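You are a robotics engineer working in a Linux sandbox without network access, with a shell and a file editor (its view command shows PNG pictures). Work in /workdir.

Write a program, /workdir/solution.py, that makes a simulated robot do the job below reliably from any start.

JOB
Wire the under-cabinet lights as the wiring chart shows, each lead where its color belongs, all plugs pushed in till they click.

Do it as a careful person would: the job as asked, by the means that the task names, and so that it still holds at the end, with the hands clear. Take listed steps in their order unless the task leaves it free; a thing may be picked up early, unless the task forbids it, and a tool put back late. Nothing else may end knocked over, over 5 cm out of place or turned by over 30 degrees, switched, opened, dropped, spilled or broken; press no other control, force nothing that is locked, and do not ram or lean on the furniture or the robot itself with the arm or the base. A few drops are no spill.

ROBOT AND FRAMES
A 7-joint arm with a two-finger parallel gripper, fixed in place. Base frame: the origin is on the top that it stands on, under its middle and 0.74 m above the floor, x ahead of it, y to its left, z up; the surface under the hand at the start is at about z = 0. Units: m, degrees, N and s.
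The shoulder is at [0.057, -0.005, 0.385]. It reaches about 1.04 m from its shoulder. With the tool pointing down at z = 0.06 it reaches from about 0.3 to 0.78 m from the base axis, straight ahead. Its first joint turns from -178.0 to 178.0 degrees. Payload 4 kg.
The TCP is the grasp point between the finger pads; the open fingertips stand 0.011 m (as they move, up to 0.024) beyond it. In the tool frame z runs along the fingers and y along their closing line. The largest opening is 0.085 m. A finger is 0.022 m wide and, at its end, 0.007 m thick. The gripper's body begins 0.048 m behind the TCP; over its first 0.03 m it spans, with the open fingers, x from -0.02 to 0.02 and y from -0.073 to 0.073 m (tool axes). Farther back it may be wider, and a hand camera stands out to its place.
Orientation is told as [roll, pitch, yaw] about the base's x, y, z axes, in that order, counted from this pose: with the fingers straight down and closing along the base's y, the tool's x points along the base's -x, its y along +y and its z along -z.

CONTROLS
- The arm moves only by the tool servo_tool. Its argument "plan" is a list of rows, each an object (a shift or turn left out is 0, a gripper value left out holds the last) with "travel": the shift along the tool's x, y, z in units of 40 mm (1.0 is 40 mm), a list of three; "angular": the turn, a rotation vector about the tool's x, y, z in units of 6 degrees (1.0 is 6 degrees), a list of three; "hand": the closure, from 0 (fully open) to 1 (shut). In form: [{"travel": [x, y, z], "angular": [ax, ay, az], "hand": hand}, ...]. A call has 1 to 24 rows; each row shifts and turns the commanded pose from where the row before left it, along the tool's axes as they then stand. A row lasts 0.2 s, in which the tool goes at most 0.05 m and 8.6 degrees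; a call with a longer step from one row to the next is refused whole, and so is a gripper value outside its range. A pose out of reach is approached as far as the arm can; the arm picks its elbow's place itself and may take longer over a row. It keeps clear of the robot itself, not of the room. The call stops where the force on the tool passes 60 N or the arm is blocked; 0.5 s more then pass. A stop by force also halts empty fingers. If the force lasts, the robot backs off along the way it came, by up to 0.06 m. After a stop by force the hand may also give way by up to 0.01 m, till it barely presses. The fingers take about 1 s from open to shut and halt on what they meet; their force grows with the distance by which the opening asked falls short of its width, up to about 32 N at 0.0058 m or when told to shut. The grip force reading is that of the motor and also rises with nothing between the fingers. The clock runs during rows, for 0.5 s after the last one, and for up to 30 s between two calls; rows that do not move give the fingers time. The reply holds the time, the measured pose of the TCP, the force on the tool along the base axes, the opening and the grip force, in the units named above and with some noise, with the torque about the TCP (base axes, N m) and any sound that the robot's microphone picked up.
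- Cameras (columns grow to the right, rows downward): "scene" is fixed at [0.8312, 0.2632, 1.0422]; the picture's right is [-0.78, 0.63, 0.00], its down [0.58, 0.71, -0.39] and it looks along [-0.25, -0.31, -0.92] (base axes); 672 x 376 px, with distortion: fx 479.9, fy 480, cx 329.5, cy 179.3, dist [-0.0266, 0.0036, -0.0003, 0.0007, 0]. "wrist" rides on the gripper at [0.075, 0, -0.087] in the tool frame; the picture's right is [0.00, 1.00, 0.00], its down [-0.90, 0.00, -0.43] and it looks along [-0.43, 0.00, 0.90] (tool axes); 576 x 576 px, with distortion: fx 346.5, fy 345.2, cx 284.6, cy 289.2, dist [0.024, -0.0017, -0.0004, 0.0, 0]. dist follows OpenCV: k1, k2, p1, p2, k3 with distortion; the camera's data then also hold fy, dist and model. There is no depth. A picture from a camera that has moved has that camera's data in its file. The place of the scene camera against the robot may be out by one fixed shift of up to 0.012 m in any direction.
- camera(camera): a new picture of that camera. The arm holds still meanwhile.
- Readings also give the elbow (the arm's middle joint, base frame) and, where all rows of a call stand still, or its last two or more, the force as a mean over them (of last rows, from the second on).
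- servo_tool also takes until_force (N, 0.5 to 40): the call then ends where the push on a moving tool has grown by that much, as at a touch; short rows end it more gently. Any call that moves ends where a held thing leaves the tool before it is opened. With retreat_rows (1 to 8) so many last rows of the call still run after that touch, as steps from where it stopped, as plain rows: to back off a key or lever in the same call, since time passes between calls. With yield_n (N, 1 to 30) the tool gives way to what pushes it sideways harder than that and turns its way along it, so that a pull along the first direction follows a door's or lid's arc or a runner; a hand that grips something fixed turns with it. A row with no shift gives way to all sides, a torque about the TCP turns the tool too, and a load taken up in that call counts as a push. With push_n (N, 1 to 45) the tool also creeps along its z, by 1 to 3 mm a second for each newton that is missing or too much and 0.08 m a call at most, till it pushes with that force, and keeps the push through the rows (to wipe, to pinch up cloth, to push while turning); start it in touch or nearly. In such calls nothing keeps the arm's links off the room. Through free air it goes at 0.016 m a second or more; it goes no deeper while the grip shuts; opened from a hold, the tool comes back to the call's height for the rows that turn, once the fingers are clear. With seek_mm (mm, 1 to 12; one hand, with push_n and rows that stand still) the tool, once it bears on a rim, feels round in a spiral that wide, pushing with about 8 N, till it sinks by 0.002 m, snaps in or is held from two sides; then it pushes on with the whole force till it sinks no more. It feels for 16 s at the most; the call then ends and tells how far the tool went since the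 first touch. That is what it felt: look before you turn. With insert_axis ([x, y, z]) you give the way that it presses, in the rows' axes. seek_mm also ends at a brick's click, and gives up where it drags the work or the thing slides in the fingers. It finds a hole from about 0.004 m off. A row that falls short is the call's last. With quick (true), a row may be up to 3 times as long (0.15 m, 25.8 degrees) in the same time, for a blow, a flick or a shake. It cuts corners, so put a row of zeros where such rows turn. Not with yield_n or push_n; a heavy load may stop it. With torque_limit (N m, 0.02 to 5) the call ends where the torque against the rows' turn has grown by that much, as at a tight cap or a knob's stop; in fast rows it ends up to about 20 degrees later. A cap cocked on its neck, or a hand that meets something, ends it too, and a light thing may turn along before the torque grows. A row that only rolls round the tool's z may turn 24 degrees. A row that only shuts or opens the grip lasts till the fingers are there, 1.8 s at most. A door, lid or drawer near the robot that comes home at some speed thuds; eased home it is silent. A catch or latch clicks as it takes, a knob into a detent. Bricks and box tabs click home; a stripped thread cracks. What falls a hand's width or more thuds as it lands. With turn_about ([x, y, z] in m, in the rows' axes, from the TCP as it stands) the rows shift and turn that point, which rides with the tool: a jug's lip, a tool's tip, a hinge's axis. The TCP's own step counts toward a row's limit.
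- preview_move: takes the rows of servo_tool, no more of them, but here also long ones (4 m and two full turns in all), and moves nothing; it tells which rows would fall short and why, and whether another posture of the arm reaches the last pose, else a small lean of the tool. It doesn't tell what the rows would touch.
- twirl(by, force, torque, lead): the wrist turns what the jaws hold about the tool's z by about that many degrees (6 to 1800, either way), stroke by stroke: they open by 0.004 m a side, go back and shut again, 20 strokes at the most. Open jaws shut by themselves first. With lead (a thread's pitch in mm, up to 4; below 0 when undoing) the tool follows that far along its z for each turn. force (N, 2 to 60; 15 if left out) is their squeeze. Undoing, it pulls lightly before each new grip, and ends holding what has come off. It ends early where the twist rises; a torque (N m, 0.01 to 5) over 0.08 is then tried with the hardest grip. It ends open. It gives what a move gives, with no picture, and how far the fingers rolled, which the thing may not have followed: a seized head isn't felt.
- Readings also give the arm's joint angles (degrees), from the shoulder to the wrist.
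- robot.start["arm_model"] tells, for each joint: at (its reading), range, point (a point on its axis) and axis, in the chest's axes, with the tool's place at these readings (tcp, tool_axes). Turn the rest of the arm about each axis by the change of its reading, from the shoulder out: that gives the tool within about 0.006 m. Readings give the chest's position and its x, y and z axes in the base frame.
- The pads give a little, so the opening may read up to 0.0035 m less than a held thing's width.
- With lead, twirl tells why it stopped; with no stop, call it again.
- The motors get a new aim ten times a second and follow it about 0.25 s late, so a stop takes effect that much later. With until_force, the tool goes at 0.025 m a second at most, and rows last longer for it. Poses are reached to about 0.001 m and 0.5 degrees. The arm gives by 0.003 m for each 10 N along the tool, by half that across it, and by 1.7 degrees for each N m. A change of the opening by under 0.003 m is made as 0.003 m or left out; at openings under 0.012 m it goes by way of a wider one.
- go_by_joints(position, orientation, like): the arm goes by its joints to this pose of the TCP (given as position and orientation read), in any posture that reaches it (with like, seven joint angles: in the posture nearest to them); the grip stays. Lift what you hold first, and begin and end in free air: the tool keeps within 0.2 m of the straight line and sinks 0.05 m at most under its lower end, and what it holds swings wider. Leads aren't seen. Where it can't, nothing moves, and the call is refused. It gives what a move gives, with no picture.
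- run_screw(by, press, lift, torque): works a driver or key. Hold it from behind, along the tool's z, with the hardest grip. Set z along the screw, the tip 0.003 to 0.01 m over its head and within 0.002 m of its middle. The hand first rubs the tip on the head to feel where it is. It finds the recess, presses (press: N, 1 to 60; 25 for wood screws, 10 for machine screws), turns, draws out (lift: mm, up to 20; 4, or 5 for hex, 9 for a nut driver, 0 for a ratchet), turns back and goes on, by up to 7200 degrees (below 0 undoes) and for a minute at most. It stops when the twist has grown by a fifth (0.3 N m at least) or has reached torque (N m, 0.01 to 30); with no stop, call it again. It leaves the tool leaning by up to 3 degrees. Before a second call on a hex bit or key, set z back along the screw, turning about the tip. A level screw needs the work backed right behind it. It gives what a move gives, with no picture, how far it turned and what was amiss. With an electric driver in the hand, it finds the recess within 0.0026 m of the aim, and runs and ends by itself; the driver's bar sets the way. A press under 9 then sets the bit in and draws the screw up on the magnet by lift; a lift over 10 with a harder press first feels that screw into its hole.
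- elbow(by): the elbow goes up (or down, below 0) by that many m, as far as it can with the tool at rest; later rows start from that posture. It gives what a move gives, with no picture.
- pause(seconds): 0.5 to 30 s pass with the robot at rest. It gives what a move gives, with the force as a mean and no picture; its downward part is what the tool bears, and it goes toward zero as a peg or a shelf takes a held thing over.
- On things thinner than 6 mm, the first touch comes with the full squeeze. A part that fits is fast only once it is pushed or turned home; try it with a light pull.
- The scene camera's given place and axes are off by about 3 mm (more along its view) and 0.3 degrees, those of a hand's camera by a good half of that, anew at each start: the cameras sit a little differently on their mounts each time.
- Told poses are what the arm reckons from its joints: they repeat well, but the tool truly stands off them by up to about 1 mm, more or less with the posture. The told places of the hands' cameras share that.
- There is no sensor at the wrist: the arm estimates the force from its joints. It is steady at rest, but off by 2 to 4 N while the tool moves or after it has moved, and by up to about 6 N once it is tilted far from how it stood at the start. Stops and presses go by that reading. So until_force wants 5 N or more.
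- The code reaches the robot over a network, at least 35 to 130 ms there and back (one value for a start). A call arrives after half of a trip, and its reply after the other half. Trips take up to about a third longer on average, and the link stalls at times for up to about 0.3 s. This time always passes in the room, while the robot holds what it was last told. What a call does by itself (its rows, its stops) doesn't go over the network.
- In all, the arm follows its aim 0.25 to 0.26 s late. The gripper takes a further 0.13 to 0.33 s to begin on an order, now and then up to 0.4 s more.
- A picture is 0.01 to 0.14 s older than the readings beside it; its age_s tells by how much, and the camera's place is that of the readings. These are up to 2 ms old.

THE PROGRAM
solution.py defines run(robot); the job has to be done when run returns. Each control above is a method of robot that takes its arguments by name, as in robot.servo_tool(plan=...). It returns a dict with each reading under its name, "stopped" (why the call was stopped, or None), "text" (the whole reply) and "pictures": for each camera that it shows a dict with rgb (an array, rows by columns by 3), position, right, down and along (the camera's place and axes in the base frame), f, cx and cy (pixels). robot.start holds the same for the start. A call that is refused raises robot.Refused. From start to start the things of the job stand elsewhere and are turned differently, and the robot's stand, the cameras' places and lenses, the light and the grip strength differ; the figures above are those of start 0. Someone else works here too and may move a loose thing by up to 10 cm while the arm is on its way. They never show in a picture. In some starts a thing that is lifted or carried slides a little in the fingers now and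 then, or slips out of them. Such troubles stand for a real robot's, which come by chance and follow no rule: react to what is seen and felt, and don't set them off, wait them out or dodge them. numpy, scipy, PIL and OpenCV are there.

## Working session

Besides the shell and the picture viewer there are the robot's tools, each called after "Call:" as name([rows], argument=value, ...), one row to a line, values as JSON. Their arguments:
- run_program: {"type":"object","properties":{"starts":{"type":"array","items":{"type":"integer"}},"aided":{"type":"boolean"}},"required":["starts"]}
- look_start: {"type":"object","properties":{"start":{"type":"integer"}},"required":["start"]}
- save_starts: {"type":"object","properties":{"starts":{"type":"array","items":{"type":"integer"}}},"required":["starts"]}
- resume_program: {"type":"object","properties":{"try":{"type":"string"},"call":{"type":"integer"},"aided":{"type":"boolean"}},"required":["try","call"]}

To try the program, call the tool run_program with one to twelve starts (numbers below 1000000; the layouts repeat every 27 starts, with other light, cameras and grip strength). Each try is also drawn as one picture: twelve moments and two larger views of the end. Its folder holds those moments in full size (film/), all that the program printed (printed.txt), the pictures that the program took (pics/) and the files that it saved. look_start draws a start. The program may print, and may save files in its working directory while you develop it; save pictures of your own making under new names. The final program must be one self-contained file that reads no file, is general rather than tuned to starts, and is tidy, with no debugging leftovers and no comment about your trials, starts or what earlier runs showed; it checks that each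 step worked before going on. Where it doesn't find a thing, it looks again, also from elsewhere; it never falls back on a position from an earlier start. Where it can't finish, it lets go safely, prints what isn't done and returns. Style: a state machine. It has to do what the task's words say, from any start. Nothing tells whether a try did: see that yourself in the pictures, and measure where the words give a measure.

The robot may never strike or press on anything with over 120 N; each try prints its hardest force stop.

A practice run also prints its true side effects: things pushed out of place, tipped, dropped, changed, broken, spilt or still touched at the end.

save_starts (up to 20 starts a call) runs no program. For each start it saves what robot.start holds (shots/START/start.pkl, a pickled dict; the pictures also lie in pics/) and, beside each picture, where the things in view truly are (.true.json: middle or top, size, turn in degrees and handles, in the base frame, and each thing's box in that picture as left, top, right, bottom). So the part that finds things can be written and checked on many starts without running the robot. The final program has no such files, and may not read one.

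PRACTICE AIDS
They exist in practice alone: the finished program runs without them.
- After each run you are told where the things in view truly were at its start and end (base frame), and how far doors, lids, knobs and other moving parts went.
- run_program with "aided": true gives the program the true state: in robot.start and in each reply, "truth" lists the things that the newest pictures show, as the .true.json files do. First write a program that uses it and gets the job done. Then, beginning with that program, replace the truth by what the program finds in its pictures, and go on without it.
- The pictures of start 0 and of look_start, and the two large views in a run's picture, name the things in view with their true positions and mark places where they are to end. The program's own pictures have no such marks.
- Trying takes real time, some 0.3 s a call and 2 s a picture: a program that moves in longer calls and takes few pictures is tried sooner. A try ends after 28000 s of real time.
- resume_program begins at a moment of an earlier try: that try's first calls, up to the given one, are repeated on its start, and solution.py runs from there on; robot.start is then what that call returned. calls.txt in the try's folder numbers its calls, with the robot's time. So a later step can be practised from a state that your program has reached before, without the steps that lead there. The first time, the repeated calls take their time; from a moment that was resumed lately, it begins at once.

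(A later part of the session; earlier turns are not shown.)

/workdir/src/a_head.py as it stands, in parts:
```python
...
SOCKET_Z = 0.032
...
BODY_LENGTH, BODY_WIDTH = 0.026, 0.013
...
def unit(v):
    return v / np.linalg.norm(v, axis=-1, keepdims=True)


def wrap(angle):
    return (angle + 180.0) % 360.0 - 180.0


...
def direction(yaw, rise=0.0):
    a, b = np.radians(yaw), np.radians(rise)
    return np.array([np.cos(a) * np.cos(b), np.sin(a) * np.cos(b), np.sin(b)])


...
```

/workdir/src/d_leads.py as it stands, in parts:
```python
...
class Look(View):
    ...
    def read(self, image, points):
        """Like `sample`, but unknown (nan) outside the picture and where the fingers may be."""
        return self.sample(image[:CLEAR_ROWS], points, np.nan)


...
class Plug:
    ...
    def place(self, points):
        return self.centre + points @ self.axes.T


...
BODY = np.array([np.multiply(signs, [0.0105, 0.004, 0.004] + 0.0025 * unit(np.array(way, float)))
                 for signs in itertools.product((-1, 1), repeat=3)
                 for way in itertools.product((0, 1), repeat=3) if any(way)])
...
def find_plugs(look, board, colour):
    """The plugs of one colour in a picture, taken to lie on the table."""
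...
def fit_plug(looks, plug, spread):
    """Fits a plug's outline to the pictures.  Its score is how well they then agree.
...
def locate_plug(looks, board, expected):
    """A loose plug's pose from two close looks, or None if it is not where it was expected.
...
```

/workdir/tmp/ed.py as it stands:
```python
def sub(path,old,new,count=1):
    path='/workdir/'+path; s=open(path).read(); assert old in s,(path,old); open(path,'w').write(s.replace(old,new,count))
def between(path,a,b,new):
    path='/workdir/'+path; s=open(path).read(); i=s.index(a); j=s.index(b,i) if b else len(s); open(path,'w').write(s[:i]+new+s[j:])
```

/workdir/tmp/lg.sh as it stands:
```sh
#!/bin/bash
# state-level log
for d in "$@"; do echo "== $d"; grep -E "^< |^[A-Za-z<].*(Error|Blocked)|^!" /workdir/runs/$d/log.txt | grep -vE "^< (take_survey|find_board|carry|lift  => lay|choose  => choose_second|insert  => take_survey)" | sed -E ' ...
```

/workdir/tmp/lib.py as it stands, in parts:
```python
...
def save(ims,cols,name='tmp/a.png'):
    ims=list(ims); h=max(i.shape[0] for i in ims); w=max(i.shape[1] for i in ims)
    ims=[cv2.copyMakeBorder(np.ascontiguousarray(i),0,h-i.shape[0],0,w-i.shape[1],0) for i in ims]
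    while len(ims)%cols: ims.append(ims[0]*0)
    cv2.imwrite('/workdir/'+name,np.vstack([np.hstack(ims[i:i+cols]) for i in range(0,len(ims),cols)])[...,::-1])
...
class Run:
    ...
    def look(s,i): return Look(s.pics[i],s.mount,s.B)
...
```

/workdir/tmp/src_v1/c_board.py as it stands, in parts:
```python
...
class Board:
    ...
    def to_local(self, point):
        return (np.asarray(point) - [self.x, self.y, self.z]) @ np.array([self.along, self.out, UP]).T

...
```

```bash
cd /workdir && cat src/d_leads.py
```

```text
# ---------------------------------------------------------------- the leads

class Look(View):
    """A hand camera picture, with how much of each pixel each lead colour covers."""

    def __init__(self, picture, mount, board):
        super().__init__(picture, mount)
        rgb = cv2.GaussianBlur(self.rgb.astype(np.float32), (0, 0), 0.7) + 1.0
        rows, columns = np.mgrid[4:CLEAR_ROWS:8, 4:rgb.shape[1]:8].reshape(2, -1)
        u, n, _ = board.to_local(self.on_level(np.c_[columns, rows], board.z)).T
        table = (n > 0.015) & (u > BOARD_U[0] - 0.1) & (u < BOARD_U[1])
        shown = rgb[rows, columns]
        tint = rgb / np.median(shown[table] if table.sum() > 50 else shown, 0)
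        light = tint.mean(2)
        chroma = tint / light[..., None] - 1.0
        self.cover = {}
        for colour, due in TINTS.items():
            due = np.float32(due) / np.float32(due).mean() - 1.0
            share = chroma @ due / (due @ due)
            astray = np.linalg.norm(chroma - share[..., None] * due, axis=2) / np.linalg.norm(due)
            low, high = TINT_RANGES[colour]
            self.cover[colour] = np.clip((share - 0.7 * astray - low) / (high - low), 0, 1)
        coloured = cv2.dilate(np.clip(2 * sum(self.cover.values()), 0, 1), np.ones((3, 3)))
        groove = 1.0 - light / cv2.morphologyEx(light, cv2.MORPH_CLOSE, np.ones((7, 7)))
        cool = np.clip((chroma[..., 2] - chroma[..., 0] - 0.07) / 0.22 + 2.0 * groove, 0, 1)
        dark = np.clip((0.95 - cv2.morphologyEx(light, cv2.MORPH_OPEN, np.ones((5, 5)))) / 0.3, 0, 1)
        self.cover["black"] = dark * cool * (1 - coloured)
        self.clutter = np.clip(sum(self.cover.values()), 0, 1)
        self.seams = np.clip((0.9 - light / cv2.morphologyEx(light, cv2.MORPH_CLOSE, np.ones((5, 5)))) / 0.12, 0, 1)

    def bulk(self, colour, scale):
        """A colour's cover without its cables, at `scale` pixels to the metre."""
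        if colour == "black":
            return self.cover[colour]
        disc = cv2.getStructuringElement(cv2.MORPH_ELLIPSE, (2 * round(0.0028 * scale) + 1,) * 2)
        return cv2.morphologyEx(self.cover[colour] * (1.0 - self.seams), cv2.MORPH_OPEN, disc)

    def read(self, image, points):
        """Like `sample`, but unknown (nan) outside the picture and where the fingers may be."""
        return self.sample(image[:CLEAR_ROWS], points, np.nan)


@dataclass
class Plug:
    colour: str
    centre: np.ndarray
    axis: np.ndarray                  # toward the pin
    score: float = 1.0

    @property
    def yaw(self):
        return heading(self.axis)

    @property
    def axes(self):
        side = unit(np.cross(UP, self.axis))
        return np.array([self.axis, side, np.cross(self.axis, side)]).T

    @property
    def tail(self):
        return self.centre - (BODY_LENGTH / 2 + BOOT_LENGTH) * self.axis

    def place(self, points):
        return self.centre + points @ self.axes.T


def rod(*sections):
    """Points on round sections (place along the axis, radius) of a part of the plug."""
    return np.array([(x, r * np.cos(a), r * np.sin(a))
                     for x, r in sections for a in np.arange(12) * np.pi / 6])


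def patch(xs, ys):
    return np.array([(x, y, 0.0) for x in xs for y in ys]) / 1000.0


BODY = np.array([np.multiply(signs, [0.0105, 0.004, 0.004] + 0.0025 * unit(np.array(way, float)))
                 for signs in itertools.product((-1, 1), repeat=3)
                 for way in itertools.product((0, 1), repeat=3) if any(way)])
BOOT = rod((-BODY_LENGTH / 2, 0.0042), (-BODY_LENGTH / 2 - BOOT_LENGTH, 0.003))
PIN = rod((BODY_LENGTH / 2, 0.0033), (BODY_LENGTH / 2 + 0.015, 0.0033))
CORD = rod((-BODY_LENGTH / 2 - BOOT_LENGTH + 0.002, 0.004), (-BODY_LENGTH / 2 - BOOT_LENGTH - 0.012, 0.009))
# A plug from above: patches round its centre, and how much its colour there speaks for it.
PLUG_SIGNS = (
    (patch(range(-10, 11, 4), (-4.5, 0, 4.5)), 1.0),
    (patch(range(-10, 11, 4), (-11, 11)), -0.7),
    (patch((17, 20), (-5, 5)), -0.3),
    (patch((27, 30, 33), (-2, 0, 2)), -0.3),
    (patch((-16, -20, -24, -28), (-1, 1)), 0.4),
    (patch((-19, -23), (-8, 8)), -0.3),
)


def table_grid(board, step, z):
    u, n = np.meshgrid(np.arange(*WORK_U, step), np.arange(*WORK_N, step))
    return board.to_base(np.dstack([u, n, np.full(u.shape, z)]))


def find_plugs(look, board, colour):
    """The plugs of one colour in a picture, taken to lie on the table."""
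    grid = table_grid(board, 0.002, 0.008)
    thick = cv2.blur(np.nan_to_num(look.read(look.cover[colour], grid)), (5, 5))
    u, n, _ = np.moveaxis(board.to_local(grid), -1, 0)
    thick[(n < BOARD_N[1]) & (u > BOARD_U[0]) & (u < BOARD_U[1])] = 0.0
    spots = grid[thick > 0.68][:6000]
    yaws = np.arange(0.0, 360.0, 7.5)
    scores = np.zeros((len(spots), len(yaws)))
    for index, yaw in enumerate(yaws if len(spots) else ()):
        for points, weight in PLUG_SIGNS:
            seen = look.read(look.cover[colour], spots[:, None] + points @ turn("z", yaw).T)
            scores[:, index] += weight * np.nan_to_num(seen, nan=float(weight < 0)).mean(1)
    plugs = []
    while scores.size and scores.max() > 0.85:
        spot, index = np.unravel_index(scores.argmax(), scores.shape)
        plugs.append(Plug(colour, spots[spot], direction(yaws[index]), scores.max()))
        along, across, _ = ((spots - spots[spot]) @ plugs[-1].axes).T
        scores[(np.abs(along) < 0.026) & (np.abs(across) < 0.010)] = 0.0
    return plugs


def outside(pixels, corners):
    """How far pixels lie outside the convex outline round the corners."""
    hull = corners[cv2.convexHull(corners.astype(np.float32), returnPoints=False)[:, 0]]
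    edges = np.roll(hull, -1, 0) - hull
    normals = unit(np.c_[edges[:, 1], -edges[:, 0]])
    return (pixels @ normals.T - (hull * normals).sum(1)).max(1)


def silhouette(look, plug, pixels):
    return np.minimum(*(outside(pixels, look.project(plug.place(part))) for part in (BODY, BOOT)))


def fit_plug(looks, plug, spread):
    """Fits a plug's outline to the pictures.  Its score is how well they then agree.

    `spread` is how far it may be from where it is taken to be: along, across and
    up, then in yaw and in pitch.
    """
    axes, spread = plug.axes, np.array(spread)

    def moved(x):
        shift, (yaw, pitch) = x[:3] * spread[:3], x[3:5] * spread[3:]
        return Plug(plug.colour, plug.centre + axes @ shift, axes @ direction(yaw, pitch))

    def misses(x):
        return np.concatenate([
            weight * (np.clip(0.5 - (silhouette(look, moved(x), pixels) - x[5]) / blur, 0, 1) - seen)
            for look, pixels, seen, weight, blur in bands])

    x = np.zeros(6)
    for band, softness in ((0.007, 0.006), (0.004, 0.002), (0.003, 0.0)):
        bands, now = [], moved(x)
        for look in looks:
            scale = look.focal[0] / np.linalg.norm(now.centre - look.origin)
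            reach = np.arange(-int(0.032 * scale), int(0.032 * scale) + 1)
            pixels = np.round(look.project(now.centre)) + np.dstack(np.meshgrid(reach, reach)).reshape(-1, 2)
            keep = pixels[:, 1] < CLEAR_ROWS
            keep &= ((pixels >= 0) & (pixels < look.rgb.shape[1::-1])).all(1)
            keep &= np.abs(silhouette(look, now, pixels)) < band * scale
            for part in (PIN, CORD):
                keep &= outside(pixels, look.project(now.place(part))) > 0
            columns, rows = pixels[keep].astype(int).T
            seen = look.bulk(plug.colour, scale)[rows, columns]
            weight = 1.0 - np.clip(look.clutter[rows, columns] - seen, 0, 1) * (plug.colour != "black")
            bands.append((look, pixels[keep], seen, weight, max(3.0, softness * scale)))
        if min(len(b[1]) for b in bands) < 50:
            return Plug(plug.colour, plug.centre, plug.axis, 0.0)
        x = least_squares(lambda x: np.r_[misses(x), x], x, loss="soft_l1", f_scale=0.4,
                          diff_step=1e-3, max_nfev=15, ftol=1e-4).x
    fitted = moved(x)
    fitted.score = 1.0 - 2.0 * np.abs(misses(x)).mean() - 0.2 * max(0.0, abs(x[5]) - 2.0)
    return fitted


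def locate_plug(looks, board, expected):
    """A loose plug's pose from two close looks, or None if it is not where it was expected.

    It is taken to lie flat on the table unless it plainly lies higher.
    """
    normals, offsets, axes = [], [], []
    for look in looks:
        near = [plug for plug in find_plugs(look, board, expected.colour)
                if np.linalg.norm(plug.centre - expected.centre) < 0.025 and plug.axis @ expected.axis > 0.8]
        seen = min(near, key=lambda plug: np.linalg.norm(plug.centre - expected.centre), default=expected)
        sight = unit(seen.centre - look.origin)
        normals.append(np.eye(3) - np.outer(sight, sight))
        offsets.append(normals[-1] @ look.origin)
        axes.append(seen.axis)
    centre = np.linalg.solve(sum(normals), sum(offsets))
    centre[2] = np.clip(centre[2], board.z + BODY_WIDTH / 2, SOCKET_Z)
    plug = fit_plug(looks, Plug(expected.colour, centre, unit(sum(axes))), (0.006, 0.006, 0.006, 15.0, 8.0))
    if plug.centre[2] - board.z < BODY_WIDTH / 2 + 0.002:
        flat = Plug(plug.colour, np.r_[plug.centre[:2], board.z + BODY_WIDTH / 2], direction(plug.yaw))
        plug = fit_plug(looks, flat, (0.003, 0.003, 0.00002, 8.0, 0.1))
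    return plug if plug.score > 0.62 else None


def protrusion(look, plug):
    """How far a plug stands back from where it should be, seen from above; None if it is not there."""
    backs = np.arange(-3.0, 30.0, 0.5)
    strips = plug.place(patch(-backs, np.arange(-10.0, 10.5, 0.5))).reshape(len(backs), -1, 3) + 0.003 * UP
    widths = 0.0205 * np.nan_to_num(look.read(look.cover[plug.colour], strips)).mean(1)
    body = np.median(widths[backs < 8.0])
    if body < 0.0095:
        return None
    shoulder = 8.0 + 0.5 * np.clip((widths[backs > 8.0] / body - 0.7) / 0.2, 0, 1).sum()
    return shoulder / 1000.0 - BODY_LENGTH / 2


class Trace:
    """The smooth ways along which a cable of the plug's colour may run on from it."""

    STEP = 0.005
    BENDS = np.array([-28.0, -18.0, -10.0, -4.0, 0.0, 4.0, 10.0, 18.0, 28.0])

    def __init__(self, blank, start, yaw):
        points, yaws, costs = np.array([start[:2]]), np.array([yaw]), np.zeros(1)
        self.steps = []
        for _ in range(int(1.15 * CABLE_LENGTH / self.STEP)):
            parents = np.repeat(np.arange(len(yaws)), len(self.BENDS))
            yaws = (yaws[:, None] + self.BENDS).ravel()
            points = points[parents] + self.STEP * np.c_[np.cos(np.radians(yaws)), np.sin(np.radians(yaws))]
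            costs = (costs[:, None] + (self.BENDS / 16.0) ** 2).ravel() + 2.0 * blank(points)
            order = np.argsort(costs)
            cells = np.c_[points / 0.0012, yaws % 360.0 / 4.0][order].astype(np.int64) @ [1 << 40, 1 << 20, 1]
            keep = order[np.sort(np.unique(cells, return_index=True)[1])[:2500]]
            points, yaws, costs = points[keep], yaws[keep], costs[keep]
            self.steps.append((points, yaws, costs, parents[keep]))

    def course(self, step, index):
        course = []
        for points, _, _, parents in self.steps[step::-1]:
            course.append(np.r_[points[index], CABLE_WIDTH / 2])
            index = parents[index]
        return np.array(course[::-1])

    def open_ended(self):
        """The cost and the course of the best way, wherever it ends."""
        step = int(0.85 * CABLE_LENGTH / self.STEP)
        return self.steps[step][2][0], self.course(step, 0)

    def reaching(self, end, yaw):
        """The cost and the course of the best way that arrives at `end` heading along `yaw`."""
        best = []
        for step, (points, yaws, costs, _) in enumerate(self.steps):
            total = (costs + np.sum((points - end[:2]) ** 2, 1) / 0.004 ** 2 + (wrap(yaws - yaw) / 25.0) ** 2
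                     + (((step + 1) * self.STEP - CABLE_LENGTH) / 0.008) ** 2)
            best.append((total.min(), step, total.argmin()))
        cost, step, index = min(best)
        return cost, self.course(step, index)


def pairings(ends):
    """Every way of joining some of the ends in pairs."""
    if len(ends) < 2:
        yield ()
        return
    yield from pairings(ends[1:])
    for other in ends[1:]:
        for rest in pairings([end for end in ends[1:] if end != other]):
            yield ((ends[0], other),) + rest


@dataclass
class End:
    """A loose plug, the course of its cable from it on, and the socket that its lead hangs from."""
    plug: Plug
    course: np.ndarray
    anchor: str = None
    sure: bool = True
    room: np.ndarray = None           # a map of the distance to the other leads

    @property
    def bend(self):
        """How far the cable turns in all on its way to the plug."""
        steps = np.vstack([-np.diff(self.course, axis=0)[::-1], self.plug.axis])
        return float(wrap(np.diff(np.degrees(np.arctan2(steps[:, 1], steps[:, 0])))).sum())


class Survey:
    """What some pictures from above show of the leads.  `seated` holds the plugs in their sockets."""

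    UNPAIRED = 75.0                       # the cost of an end whose partner is not seen

    def __init__(self, looks, board, seated):
        self.looks, self.board, self.seated = looks, board, seated
        grid = table_grid(board, 0.001, 0.003)
        self.covers = {colour: self.merged(grid, colour) for colour in PIN_LENGTHS}
        clutter = np.clip(sum(self.covers.values()), 0, 1)
        inks = {colour: cv2.GaussianBlur(np.maximum(cover, 0.6 * clutter), (0, 0), 1.0)
                for colour, cover in self.covers.items()}
        self.blanks = {colour: np.clip(1.0 - ink / 0.85, 0, 1) for colour, ink in inks.items()}

    def merged(self, grid, colour):
        return np.max([np.nan_to_num(look.read(look.cover[colour], grid)) for look in self.looks], 0)

    def cells(self, points):
        u, n, _ = np.moveaxis(self.board.to_local(points), -1, 0)
        return np.array([n - WORK_N[0], u - WORK_U[0]]) / 0.001

    def nearest(self, point):
        """The look that shows a point best."""
        return min(self.looks, key=lambda look: np.linalg.norm((point - look.origin)[:2])
                   + np.isnan(look.read(look.clutter, point)))

    def apparent(self, point):
        """Where on the table a point seems to be."""
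        look = self.nearest(point)
        return look.on_level(look.project(point), self.board.z + 0.003)[0]

    def loose_plugs(self, colour):
        seen = []
        for look in self.looks:
            homes = [look.on_level(look.project(plug.centre), 0.008)[0]
                     for plug in self.seated.values() if plug.colour == colour]
            seen += [(0.5 * np.linalg.norm((plug.centre - look.origin)[:2]) - plug.score, plug, look)
                     for plug in find_plugs(look, self.board, colour)
                     if all(np.linalg.norm(plug.centre - home) > 0.014 for home in homes)]
        plugs = []
        for _, plug, look in sorted(seen, key=lambda s: s[0]):
            plug = fit_plug([look], plug, (0.004, 0.004, 0.0002, 15.0, 0.5))
            if plug.score > 0.5 and all(np.linalg.norm(plug.centre - p.centre) > 0.011 for p in plugs):
                plugs.append(plug)
        return plugs[:8]

    def trace(self, plug):
        """Follows a plug's cable; another lead that hides it counts for little."""
        def blank(points):
            cells = self.cells(np.c_[points, np.zeros(len(points))])
            return ndimage.map_coordinates(self.blanks[plug.colour], cells, order=1, cval=1.0)

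        return Trace(blank, self.apparent(plug.tail), plug.yaw + 180.0)

    def ends(self, colour, anchors=(), spot=None):
        """The loose ends of one colour, paired with each other and with the `anchors`.

        `spot` is where an anchor's loose end was laid down, if that is known.
        """
        plugs = [self.seated[socket] for socket in anchors] + self.loose_plugs(colour)
        traces = [self.trace(plug) for plug in plugs]
        indices = list(range(len(plugs)))
        costs, courses = {}, {}
        for i, j in itertools.combinations(indices, 2):
            cost, courses[i, j] = traces[i].reaching(self.apparent(plugs[j].tail), plugs[j].yaw)
            if i < len(anchors) and spot is not None:
                cost += min(25.0, (np.linalg.norm(plugs[j].centre - spot) / 0.015) ** 2)
            costs[i, j] = cost + 1e3 * (j < len(anchors)) - 2 * self.UNPAIRED
        ranked = sorted((sum(costs[pair] for pair in pairs), pairs) for pairs in pairings(indices))
        least, pairs = ranked[0]
        ends = []
        for i, j in pairs:
            if i < len(anchors):
                rival = next(total for total, others in ranked if (i, j) not in others)
                ends.append(End(plugs[j], courses[i, j][::-1], anchors[i], rival > least + 12.0))
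            else:
                ends += [End(plugs[j], courses[i, j][::-1]), End(plugs[i], courses[i, j])]
        for i in set(indices[len(anchors):]).difference(*pairs):
            cost, course = traces[i].open_ended()
            if cost < self.UNPAIRED:
                ends.append(End(plugs[i], course, None, False))
        return ends

    def room(self, end, points):
        """How far points lie from all leads but this one."""
        if end.room is None:
            own = self.covers[end.plug.colour].copy()
            lines = [(end.plug.place(patch((-20, 12), (0,))), 24), (end.course, 9)]
            lines.append((end.course[-1] + np.outer((0, 3.5), end.course[-1] - end.course[-3]), 26))
            for line, width in lines:
                cv2.polylines(own, [self.cells(line)[::-1].T.astype(np.int32)], False, 0, width)
            taken = own + sum(cover for colour, cover in self.covers.items() if colour != end.plug.colour)
            end.room = 0.001 * cv2.distanceTransform(np.uint8(taken < 0.6), cv2.DIST_L2, 3)
        return ndimage.map_coordinates(end.room, self.cells(points), order=1)
```

```bash
cd /workdir && tmp/lg.sh 020_start3 | head -70; python tmp/hv.py 020_start3 0 12
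```

```text
== 020_start3
< calibrate [-0.7 -0.1 -0.8 -0.5 0.5 1.2] => take_survey
< choose black [-348.3 72.2 8. ] yaw -172 rise -0 sc 79 -> None => inspect
< inspect black [-349.1 71.7 6.5] yaw -173 rise -0 sc 82 -> None cost 0.00 op 25 low 1.3 at [-348. 71.] => take
< take [-1.2 0. 18.8] 0.2 op 13.1 => lift
< lay driver OUT spot [-161. 301.] => insert
< choose_second_end black [-157.4 311.5 8. ] yaw -56 rise -0 sc 78 -> dimmer IN bend 38 off [ 3. 10.] => inspect
< inspect black [-158.1 311.3 8.6] yaw -56 rise 2 sc 81 -> dimmer IN cost 0.00 op 25 low 2.0 at [-159. 309.] => take
< take [-1.9 0. 17.9] -0.4 op 13.1 => carry
< choose blue [-450.1 39.9 8. ] yaw -177 rise -0 sc 82 -> dimmer IN => inspect
< inspect blue [-451.9 39. 6.5] yaw -176 rise -0 sc 92 -> dimmer IN cost 0.40 op 25 low 1.3 at [-445. 38.] => take
< take [-0.6 -0. 21.7] 14.1 op 13.1 => lift
< lay sensor OUT spot [-134. 317.] => insert
< choose_second_end blue [-140.2 332. 8. ] yaw 109 rise 0 sc 79 -> dimmer SENSOR bend 203 off [-6. 15.] => inspect
< inspect blue [-140.5 332.6 8.8] yaw 109 rise 5 sc 78 -> dimmer SENSOR cost 0.44 op 25 low 1.3 at [-137. 335.] => take
< take [-3.2 -0. 21.4] -0.0 op 13.6 => carry
< insert => put_down
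< put_down => take_survey
< choose_second_end blue [-86. 82.6 8. ] yaw -92 rise 0 sc 83 -> dimmer SENSOR bend 4 off [-1. 17.] => inspect
< inspect blue [-86.8 83. 9.4] yaw -91 rise -10 sc 90 -> dimmer SENSOR => unplug
< unplug => lift
< lay sensor OUT spot [-134. 317.] => insert
< insert => put_down
< put_down => take_survey
< choose blue [-210.7 103.6 8. ] yaw 80 rise -0 sc 83 -> sensor OUT => inspect
< inspect blue [-210.8 103.4 9.8] yaw 81 rise -18 sc 93 -> sensor OUT cost 0.00 op 25 low 1.3 at [-210. 99.] => take
< take [-1.7 -0. 19. ] 0.2 op 12.9 => carry
< choose_second_end blue [-134.5 260.6 8. ] yaw -171 rise 0 sc 82 -> dimmer SENSOR bend -73 off None => unplug
< unplug => lift
< lay sensor OUT spot [ 20. 221.] => insert
< insert => put_down
< put_down => take_survey
< choose blue [-222.3 101. 8. ] yaw 104 rise -0 sc 83 -> sensor OUT => inspect
< inspect blue [-222.9 100.6 10.9] yaw 105 rise -19 sc 93 -> sensor OUT cost 0.00 op 25 low 2.0 at [-224. 96.] => take
< take [-0.9 0. 18.2] 0.4 op 12.9 => carry
< choose_second_end blue [-55.6 161.9 8. ] yaw -126 rise 0 sc 84 -> dimmer SENSOR bend -32 off None => inspect
< inspect blue [-56.6 161.6 9.1] yaw -123 rise -11 sc 91 -> dimmer SENSOR cost 0.14 op 25 low 1.3 at [-58. 163.] => take
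< take [-1.4 -0. 18.5] -0.1 op 12.9 => carry
< choose yellow [427.1 109.8 8. ] yaw -6 rise -0 sc 86 -> dimmer SENSOR => inspect
< inspect yellow [429.2 111.4 6.5] yaw -10 rise 0 sc 82 -> dimmer SENSOR cost 0.14 op 25 low 1.3 at [425. 111.] => take
< take [-1.2 0. 20.5] 6.7 op 12.9 => lift
< lay puck 1 spot [134. 301.] => insert
< choose_second_end yellow [131.6 305.7 8. ] yaw -48 rise -0 sc 84 -> splitter 1 bend 28 off [-3. 4.] => inspect
< inspect yellow [131.2 306.3 6.5] yaw -48 rise -0 sc 91 -> splitter 1 cost 0.14 op 25 low 1.3 at [129. 303.] => take
< take [-0.5 0. 20.1] 7.1 op 13.1 => carry
< choose yellow [98.9 83.5 8. ] yaw -170 rise -0 sc 82 -> splitter 1 => inspect
< inspect yellow [97.2 83.1 6.5] yaw -171 rise -0 sc 86 -> splitter 1 cost 1.81 op 25 low 1.3 at [101. 82.] => take
< take [-1.1 0. 22. ] 6.9 op 13.6 => lift
< lift => put_down
< put_down => take_survey
< check [0.5, -0.9, -1.3, 4.3, -2.8, None] => check
< check [0.5, -0.7, -1.2, 1.5, -2.8] => take_survey
< choose_second_end yellow [174.1 72.3 8. ] yaw 73 rise -0 sc 85 -> splitter 1 bend 149 off [ 47. -56.] => unplug
< unplug => lift
< lay puck 1 spot [134. 301.] => insert
< choose_second_end yellow [130.7 294.7 8. ] yaw -32 rise -0 sc 82 -> splitter 1 bend 44 off [-4. -7.] => inspect
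< inspect yellow [130.7 294.5 6.5] yaw -33 rise -0 sc 88 -> splitter 1 cost 0.14 op 25 low 1.3 at [127. 292.] => take
< take [-1.3 0. 20.6] 7.2 op 12.9 => carry
< choose yellow [121.9 130.2 8. ] yaw -168 rise -0 sc 83 -> splitter 1 => inspect
< inspect yellow [120.8 130.8 6.5] yaw -166 rise 0 sc 89 -> splitter 1 cost 0.40 op 25 low 1.3 at [127. 129.] => take
< take [-1.8 -0. 21.4] 14.1 op 13.1 => lift
< lay splitter 2 spot [397. 229.] => insert
< choose_second_end yellow [386.1 209.1 8. ] yaw -14 rise -0 sc 85 -> puck 2 bend 62 off [-11. -20.] => inspect
< inspect yellow [386.9 210.3 6.5] yaw -15 rise -0 sc 85 -> puck 2 cost 0.40 op 25 low 1.3 at [380. 209.] => take
< take [-1.7 -0. 22.2] 13.7 op 12.9 => carry
< choose red [-345.9 153.5 8. ] yaw 161 rise -0 sc 89 -> puck 2 => inspect
< inspect red [-347. 152.3 6.5] yaw 161 rise -0 sc 93 -> puck 2 cost 0.10 op 25 low 1.3 at [-343. 154.] => take
< take [-1.5 0. 20.4] 6.9 op 13.1 => lift
< lay dimmer OUT spot [ 85. 286.] => insert
< choose_second_end red [ 69.2 296.2 8. ] yaw -45 rise -0 sc 81 -> splitter IN bend 55 off [-16. 10.] => inspect
19 ['ok', 'ok', 'ok', 'FAIL', 'FAIL', 'ok', 'FAIL', 'ok', 'ok', 'ok', 'ok', 'ok', 'ok', 'ok', 'ok', 'ok', 'ok', 'ok', 'ok']
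```

View /workdir/tmp/a.png

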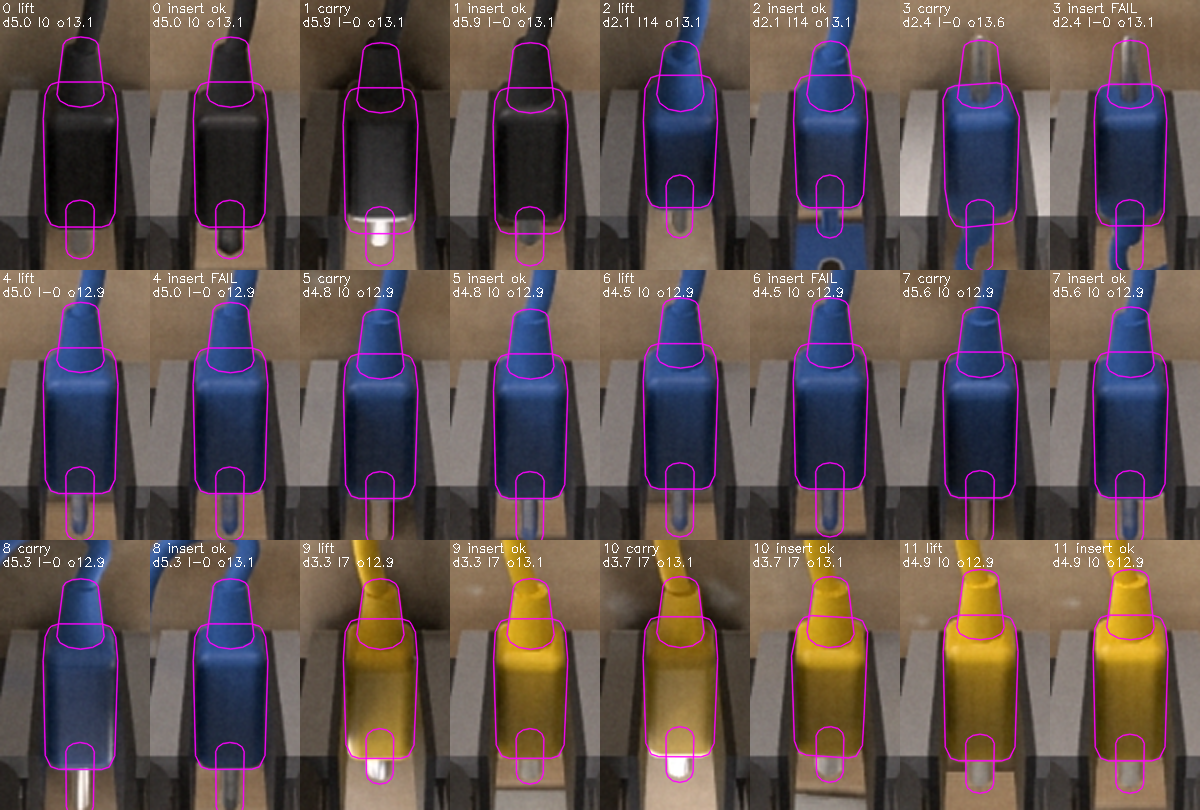

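```bash
cd /workdir && cat tmp/iv.py; python tmp/iv.py 020_start3 3 4 5 7
```

```text
# inspect overlays: RUN k k k (index of inspect states)
exec(open('/workdir/tmp/lib.py').read())
R=Run(sys.argv[1]); ks=list(map(int,sys.argv[2:])); ims=[];k=0;prev=None
for name,n,npic,st in R.states:
    if name=='inspect':
        if k in ks:
            Ls=[R.look(npic-2),R.look(npic-1)]; exp=Plug(**prev['end']['plug'])
            t=time.time(); p=locate_plug(Ls,R.B,exp); print(k,'call',n,None if p is None else (R.B.to_local(p.centre)*1000,round(p.score,2)),round(time.time()-t,1))
            if p is None: p=fit_plug(Ls,exp,(0.006,0.006,0.006,15.0,8.0)); print('   ',R.B.to_local(p.centre)*1000,p.score)
            for L in Ls: ims.append(overlay(L,p,zoom=2,half=72))
        k+=1
    prev=st
save(ims,4)
3 call 98 (array([-140.5459,  332.5683,    8.8069]), np.float64(0.78)) 0.2
4 call 128 (array([-86.7682,  83.0241,   9.3887]), np.float64(0.9)) 0.2
5 call 164 (array([-210.7536,  103.4326,    9.8086]), np.float64(0.93)) 0.2
7 call 237 (array([-56.5818, 161.6113,   9.0667]), np.float64(0.91)) 0.2
```

View /workdir/tmp/a.png

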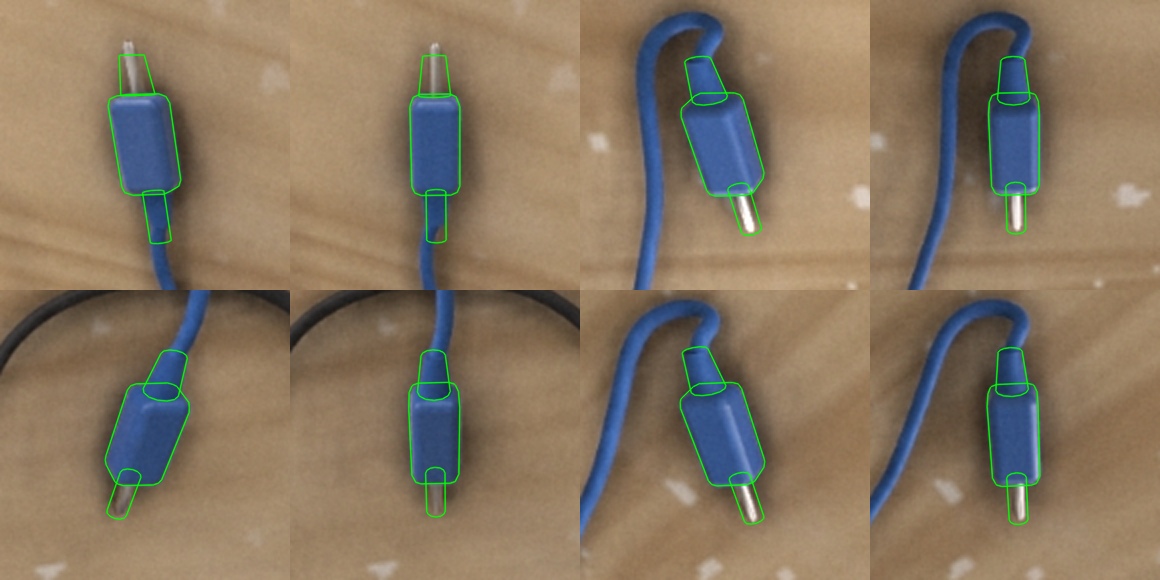

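```bash
cd /workdir && cat > tmp/v11.py <<'E'
exec(open('/workdir/tmp/lib.py').read())
R=Run('020_start3')
for name,n,npic,st in R.states:
    if name=='take_survey' and 85<n<98: break
print(n,npic)
ims=[]
for i in (npic-2,npic-1):
    L=R.look(i)
    for p in find_plugs(L,R.B,'blue'):
        print(i,R.B.to_local(p.centre)*1000,wrap(p.yaw-R.B.yaw),p.score)
        for s in (1,-1):
            q=fit_plug([L],Plug('blue',p.centre,s*p.axis),(0.004, 0.004, 0.0002, 15.0, 0.5)); print('   ',s,q.score)
    ims.append(L.rgb[:400])
save(ims,2)
E
python tmp/v11.py
```

```text
93 27
25 [-224.   18.    8.] -74.90426655156858 1.0335319638252258
    1 0.5774905791440417
    -1 0.6691377972493711
25 [-146.  320.    8.] 120.09573344843142 0.8765149340033531
    1 0.7903560545502982
    -1 0.8118341588183006
```

View /workdir/tmp/a.png

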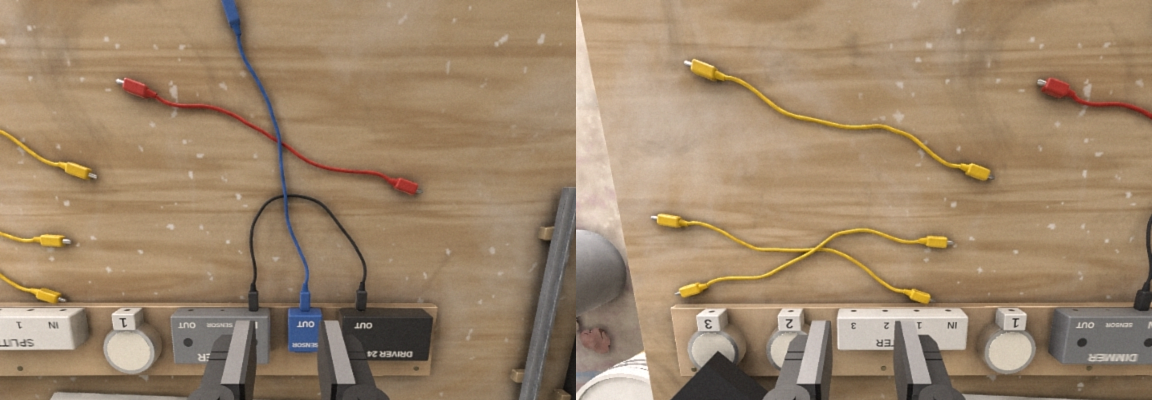

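```bash
cd /workdir && cat > tmp/v12.py <<'E'
exec(open('/workdir/tmp/lib.py').read())
for run in sys.argv[1:]:
    R=Run(run); prev=None; print('==',run)
    for name,n,npic,st in R.states:
        if name=='inspect' and prev and prev.get('end'):
            Ls=[R.look(npic-2),R.look(npic-1)]; p0=Plug(**st['end']['plug'])
            p=fit_plug(Ls,p0,(0.006,0.006,0.006,15.0,8.0))
            q=fit_plug(Ls,Plug(p.colour,p.centre,-p.axis),(0.006,0.006,0.006,15.0,8.0))
            print(f"{n:4d} {p.colour:6s} {'2nd' if st['end']['anchor'] else '1st'} z {(p.centre[2]-R.B.z)*1000:5.1f} rise {np.degrees(np.arcsin(p.axis[2])):5.1f} sc {p.score:.2f} rev {q.score:.2f}")
        prev=st
E
python tmp/v12.py 020_start12 020_start24
```

```text
== 020_start12
  29 yellow 1st z   5.9 rise  -2.2 sc 0.90 rev 0.80
  54 yellow 2nd z   6.0 rise  -0.6 sc 0.90 rev 0.79
  75 red    1st z   6.1 rise  -1.5 sc 0.91 rev 0.80
 100 red    2nd z   6.4 rise  -1.0 sc 0.91 rev 0.79
 121 blue   1st z   6.3 rise  -0.9 sc 0.92 rev 0.88
 153 blue   1st z   7.5 rise  -4.9 sc 0.93 rev 0.86
 181 blue   1st z   7.9 rise  -3.3 sc 0.92 rev 0.85
 209 yellow 1st z   5.3 rise  -2.3 sc 0.85 rev 0.79
 233 yellow 2nd z   6.5 rise  -0.5 sc 0.91 rev 0.79
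 254 black  1st z   6.9 rise  -0.4 sc 0.86 rev 0.88
 264 yellow 1st z   4.7 rise  -4.2 sc 0.85 rev 0.79
 287 yellow 2nd z   5.8 rise  -1.3 sc 0.90 rev 0.78
 309 black  1st z   6.7 rise  -0.3 sc 0.85 rev 0.86
 319 blue   1st z   6.4 rise  -0.6 sc 0.92 rev 0.82
 342 blue   2nd z   6.7 rise  -2.9 sc 0.91 rev 0.82
 371 blue   2nd z   7.3 rise  -4.9 sc 0.93 rev 0.85
 399 blue   2nd z   7.4 rise  -4.9 sc 0.93 rev 0.86
 449 blue   2nd z   6.7 rise  -2.8 sc 0.91 rev 0.82
 478 blue   2nd z   7.1 rise  -4.7 sc 0.93 rev 0.86
 508 blue   2nd z   7.2 rise  -5.1 sc 0.93 rev 0.85
 565 blue   1st z   7.9 rise  -7.6 sc 0.93 rev 0.87
 595 blue   1st z   7.8 rise  -8.6 sc 0.93 rev 0.87
 624 black  1st z   7.0 rise   0.6 sc 0.85 rev 0.86
 634 black  1st z   8.1 rise   1.4 sc 0.86 rev 0.78
 644 black  1st z   7.1 rise  -0.0 sc 0.86 rev 0.87
 654 black  1st z   8.1 rise   1.3 sc 0.86 rev 0.78
 664 blue   1st z   6.3 rise  -4.7 sc 0.92 rev 0.83
 711 black  1st z   7.2 rise  -1.0 sc 0.87 rev 0.87
 721 black  1st z   8.1 rise  -0.2 sc 0.75 rev 0.76
 731 black  1st z   7.4 rise  -1.6 sc 0.85 rev 0.85
 741 black  1st z   8.8 rise   1.8 sc 0.75 rev 0.76
 764 black  1st z   6.7 rise   0.1 sc 0.85 rev 0.83
 787 black  2nd z   8.4 rise   2.3 sc 0.80 rev 0.65
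 808 blue   1st z   8.6 rise  -4.1 sc 0.92 rev 0.86
== 020_start24
  29 black  1st z   6.6 rise   1.5 sc 0.89 rev 0.85
  53 black  2nd z   5.8 rise  -1.6 sc 0.82 rev 0.76
  75 yellow 1st z   5.6 rise  -1.4 sc 0.91 rev 0.81
  99 yellow 2nd z   5.7 rise  -2.3 sc 0.84 rev 0.78
 121 blue   1st z   6.0 rise  -1.5 sc 0.92 rev 0.83
 145 blue   2nd z   5.3 rise  -2.1 sc 0.92 rev 0.84
 166 yellow 1st z   5.7 rise  -0.1 sc 0.83 rev 0.79
 176 red    1st z   5.6 rise  -1.9 sc 0.92 rev 0.80
 200 red    2nd z   5.1 rise  -2.6 sc 0.84 rev 0.77
 221 yellow 1st z   6.4 rise   0.2 sc 0.82 rev 0.79
 243 yellow 1st z   5.4 rise  -0.7 sc 0.90 rev 0.80
 267 yellow 2nd z   5.4 rise  -2.6 sc 0.89 rev 0.79
 287 yellow 1st z   4.9 rise  -2.3 sc 0.88 rev 0.78
 313 yellow 2nd z   5.9 rise  -0.7 sc 0.88 rev 0.78
```

```bash
cd /workdir && cat tmp/ed.py && cat > tmp/e1.py <<'E'
exec(open('/workdir/tmp/ed.py').read())
D='src/d_leads.py'
sub(D,'''def fit_plug(looks, plug, spread):
    """Fits a plug's outline to the pictures.  Its score is how well they then agree.

    `spread` is how far it may be from where it is taken to be: along, across and
    up, then in yaw and in pitch.
    """
    axes, spread = plug.axes, np.array(spread)

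    def moved(x):
        shift, (yaw, pitch) = x[:3] * spread[:3], x[3:5] * spread[3:]
        return Plug(plug.colour, plug.centre + axes @ shift, axes @ direction(yaw, pitch))
''','''def fit_plug(looks, plug, spread, table=None):
    """Fits a plug's outline to the pictures.  Its score is how well they then agree.

    `spread` is how far it may be from where it is taken to be: along, across and
    up, then in yaw and in pitch.  Given the `table`'s height, it rests on the table.
    """
    axes, spread = plug.axes, np.array(spread)

    def moved(x):
        shift, (yaw, pitch) = x[:3] * spread[:3], x[3:5] * spread[3:]
        centre, axis = plug.centre + axes @ shift, axes @ direction(yaw, pitch)
        if table is not None:
            centre[2] = table - (BODY @ Plug(plug.colour, centre, axis).axes[2]).min()
        return Plug(plug.colour, centre, axis)
''')
between(D,'def locate_plug','def protrusion','''def locate_plug(looks, board, expected):
    """A loose plug's pose from two close looks, or None if it is not where it was expected.

    It is taken to rest on the table unless it plainly lies higher.
    """
    normals, offsets, axes = [], [], []
    for look in looks:
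        near = [plug for plug in find_plugs(look, board, expected.colour)
                if np.linalg.norm(plug.centre - expected.centre) < 0.025 and abs(plug.axis @ expected.axis) > 0.8]
        seen = min(near, key=lambda plug: np.linalg.norm(plug.centre - expected.centre), default=expected)
        sight = unit(seen.centre - look.origin)
        normals.append(np.eye(3) - np.outer(sight, sight))
        offsets.append(normals[-1] @ look.origin)
        axes.append(seen.axis)
    centre = np.linalg.solve(sum(normals), sum(offsets))
    centre[2] = np.clip(centre[2], board.z + BODY_WIDTH / 2, SOCKET_Z)
    axis = unit(sum([axis for axis in axes if axis @ expected.axis > 0] or axes))
    plug = fit_plug(looks, Plug(expected.colour, centre, axis), (0.006, 0.006, 0.006, 15.0, 8.0))
    if plug.place(BODY)[:, 2].min() < board.z + 0.002:
        plug = fit_plug(looks, plug, (0.003, 0.003, 0.001, 8.0, 4.0), board.z)
    return plug if plug.score > 0.62 else None


''')
E
python tmp/e1.py; cat > tmp/v12.py <<'E'
exec(open('/workdir/tmp/lib.py').read())
for run in sys.argv[1:]:
    R=Run(run); prev=None; print('==',run); o=[]
    for name,n,npic,st in R.states:
        if name=='inspect' and prev and prev.get('end'):
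            Ls=[R.look(npic-2),R.look(npic-1)]; p0=Plug(**prev['end']['plug'])
            p=locate_plug(Ls,R.B,p0)
            if p is None: o.append(f'{n} None'); continue
            o.append(f"{n} {p.colour[:3]}{'2' if st['end']['anchor'] else '1'} z{(p.centre[2]-R.B.z)*1000:.1f} r{np.degrees(np.arcsin(p.axis[2])):.1f} s{p.score*100:.0f}"+(' FLIP' if p.axis@p0.axis<0 else ''))
        prev=st
    print(' | '.join(o))
E
python tmp/v12.py 020_start12 020_start24 020_start3
```

```text
def sub(path,old,new,count=1):
    path='/workdir/'+path; s=open(path).read(); assert old in s,(path,old); open(path,'w').write(s.replace(old,new,count))
def between(path,a,b,new):
    path='/workdir/'+path; s=open(path).read(); i=s.index(a); j=s.index(b,i) if b else len(s); open(path,'w').write(s[:i]+new+s[j:])
== 020_start12
29 yel1 z6.5 r-0.0 s90 | 54 yel2 z6.5 r0.0 s90 | 75 red1 z6.5 r-0.0 s91 | 100 red2 z6.6 r-0.3 s91 | 121 blu1 z6.5 r-0.0 s92 | 153 blu1 z7.4 r-5.3 s93 | 181 blu1 z7.5 r-5.5 s91 | 209 yel1 z6.5 r-0.0 s84 | 233 yel2 z6.6 r-0.3 s91 | 254 bla1 z6.7 r-1.2 s86 | 264 yel1 z6.5 r-0.0 s82 | 287 yel2 z6.5 r-0.0 s90 | 309 bla1 z6.6 r0.5 s85 | 319 blu1 z6.5 r-0.0 s92 | 342 blu2 z6.9 r-2.0 s91 | 371 blu2 z7.3 r-4.7 s93 | 399 blu2 z7.4 r-5.1 s93 | 449 blu2 z6.8 r-1.9 s91 | 478 blu2 z7.3 r-4.2 s93 | 508 blu2 z7.3 r-4.6 s93 | 565 blu1 z7.9 r-7.8 s93 | 595 blu1 z7.9 r-8.2 s93 | 624 bla1 z6.8 r1.9 s85 | 634 bla1 z7.3 r4.3 s84 | 644 bla1 z6.8 r-1.6 s86 | 654 bla1 z7.2 r3.9 s84 | 664 blu1 z6.8 r-1.8 s91 | 711 bla1 z7.0 r-2.8 s87 | 721 bla1 z7.5 r-5.8 s76 | 731 bla1 z7.1 r-3.5 s84 | 741 bla1 z8.8 r1.5 s76 | 764 bla1 z6.6 r0.6 s85 | 787 bla2 z7.3 r4.7 s79 | 808 blu1 z7.9 r-7.9 s91
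== 020_start24
29 bla1 z6.7 r1.1 s89 | 53 bla2 z6.5 r0.0 s81 | 75 yel1 z6.5 r0.0 s91 | 99 yel2 z6.5 r-0.0 s83 | 121 blu1 z6.5 r-0.0 s91 | 145 blu2 z6.5 r-0.0 s90 | 166 yel1 z6.5 r0.0 s83 | 176 red1 z6.5 r0.0 s91 | 200 red2 z6.5 r-0.0 s83 | 221 yel1 z6.5 r-0.0 s82 | 243 yel1 z6.5 r0.0 s89 | 267 yel2 z6.5 r-0.0 s88 | 287 yel1 z6.5 r0.0 s87 | 313 yel2 z6.5 r0.0 s88
== 020_start3
29 bla1 z7.4 r4.9 s83 | 52 bla2 z7.3 r4.7 s79 | 73 blu1 z6.7 r-1.1 s92 | 98 blu2 z7.7 r6.9 s89 FLIP | 128 blu2 z8.8 r-13.4 s89 | 164 blu1 z9.6 r-19.2 s92 | 217 blu1 z10.1 r-22.8 s91 | 237 blu2 z8.7 r-12.8 s91 | 258 yel1 z6.5 r-0.0 s82 | 281 yel2 z6.6 r-0.3 s91 | 302 yel1 z6.5 r0.2 s86 | 367 yel2 z7.1 r-3.5 s90 | 392 yel1 z6.5 r-0.0 s89 | 417 yel2 z6.5 r-0.0 s85 | 438 red1 z6.8 r-1.7 s93 | 463 red2 z6.5 r-0.0 s90 | 484 None | 494 yel1 z6.6 r-0.8 s92 | 518 yel2 z6.8 r-1.6 s85
```

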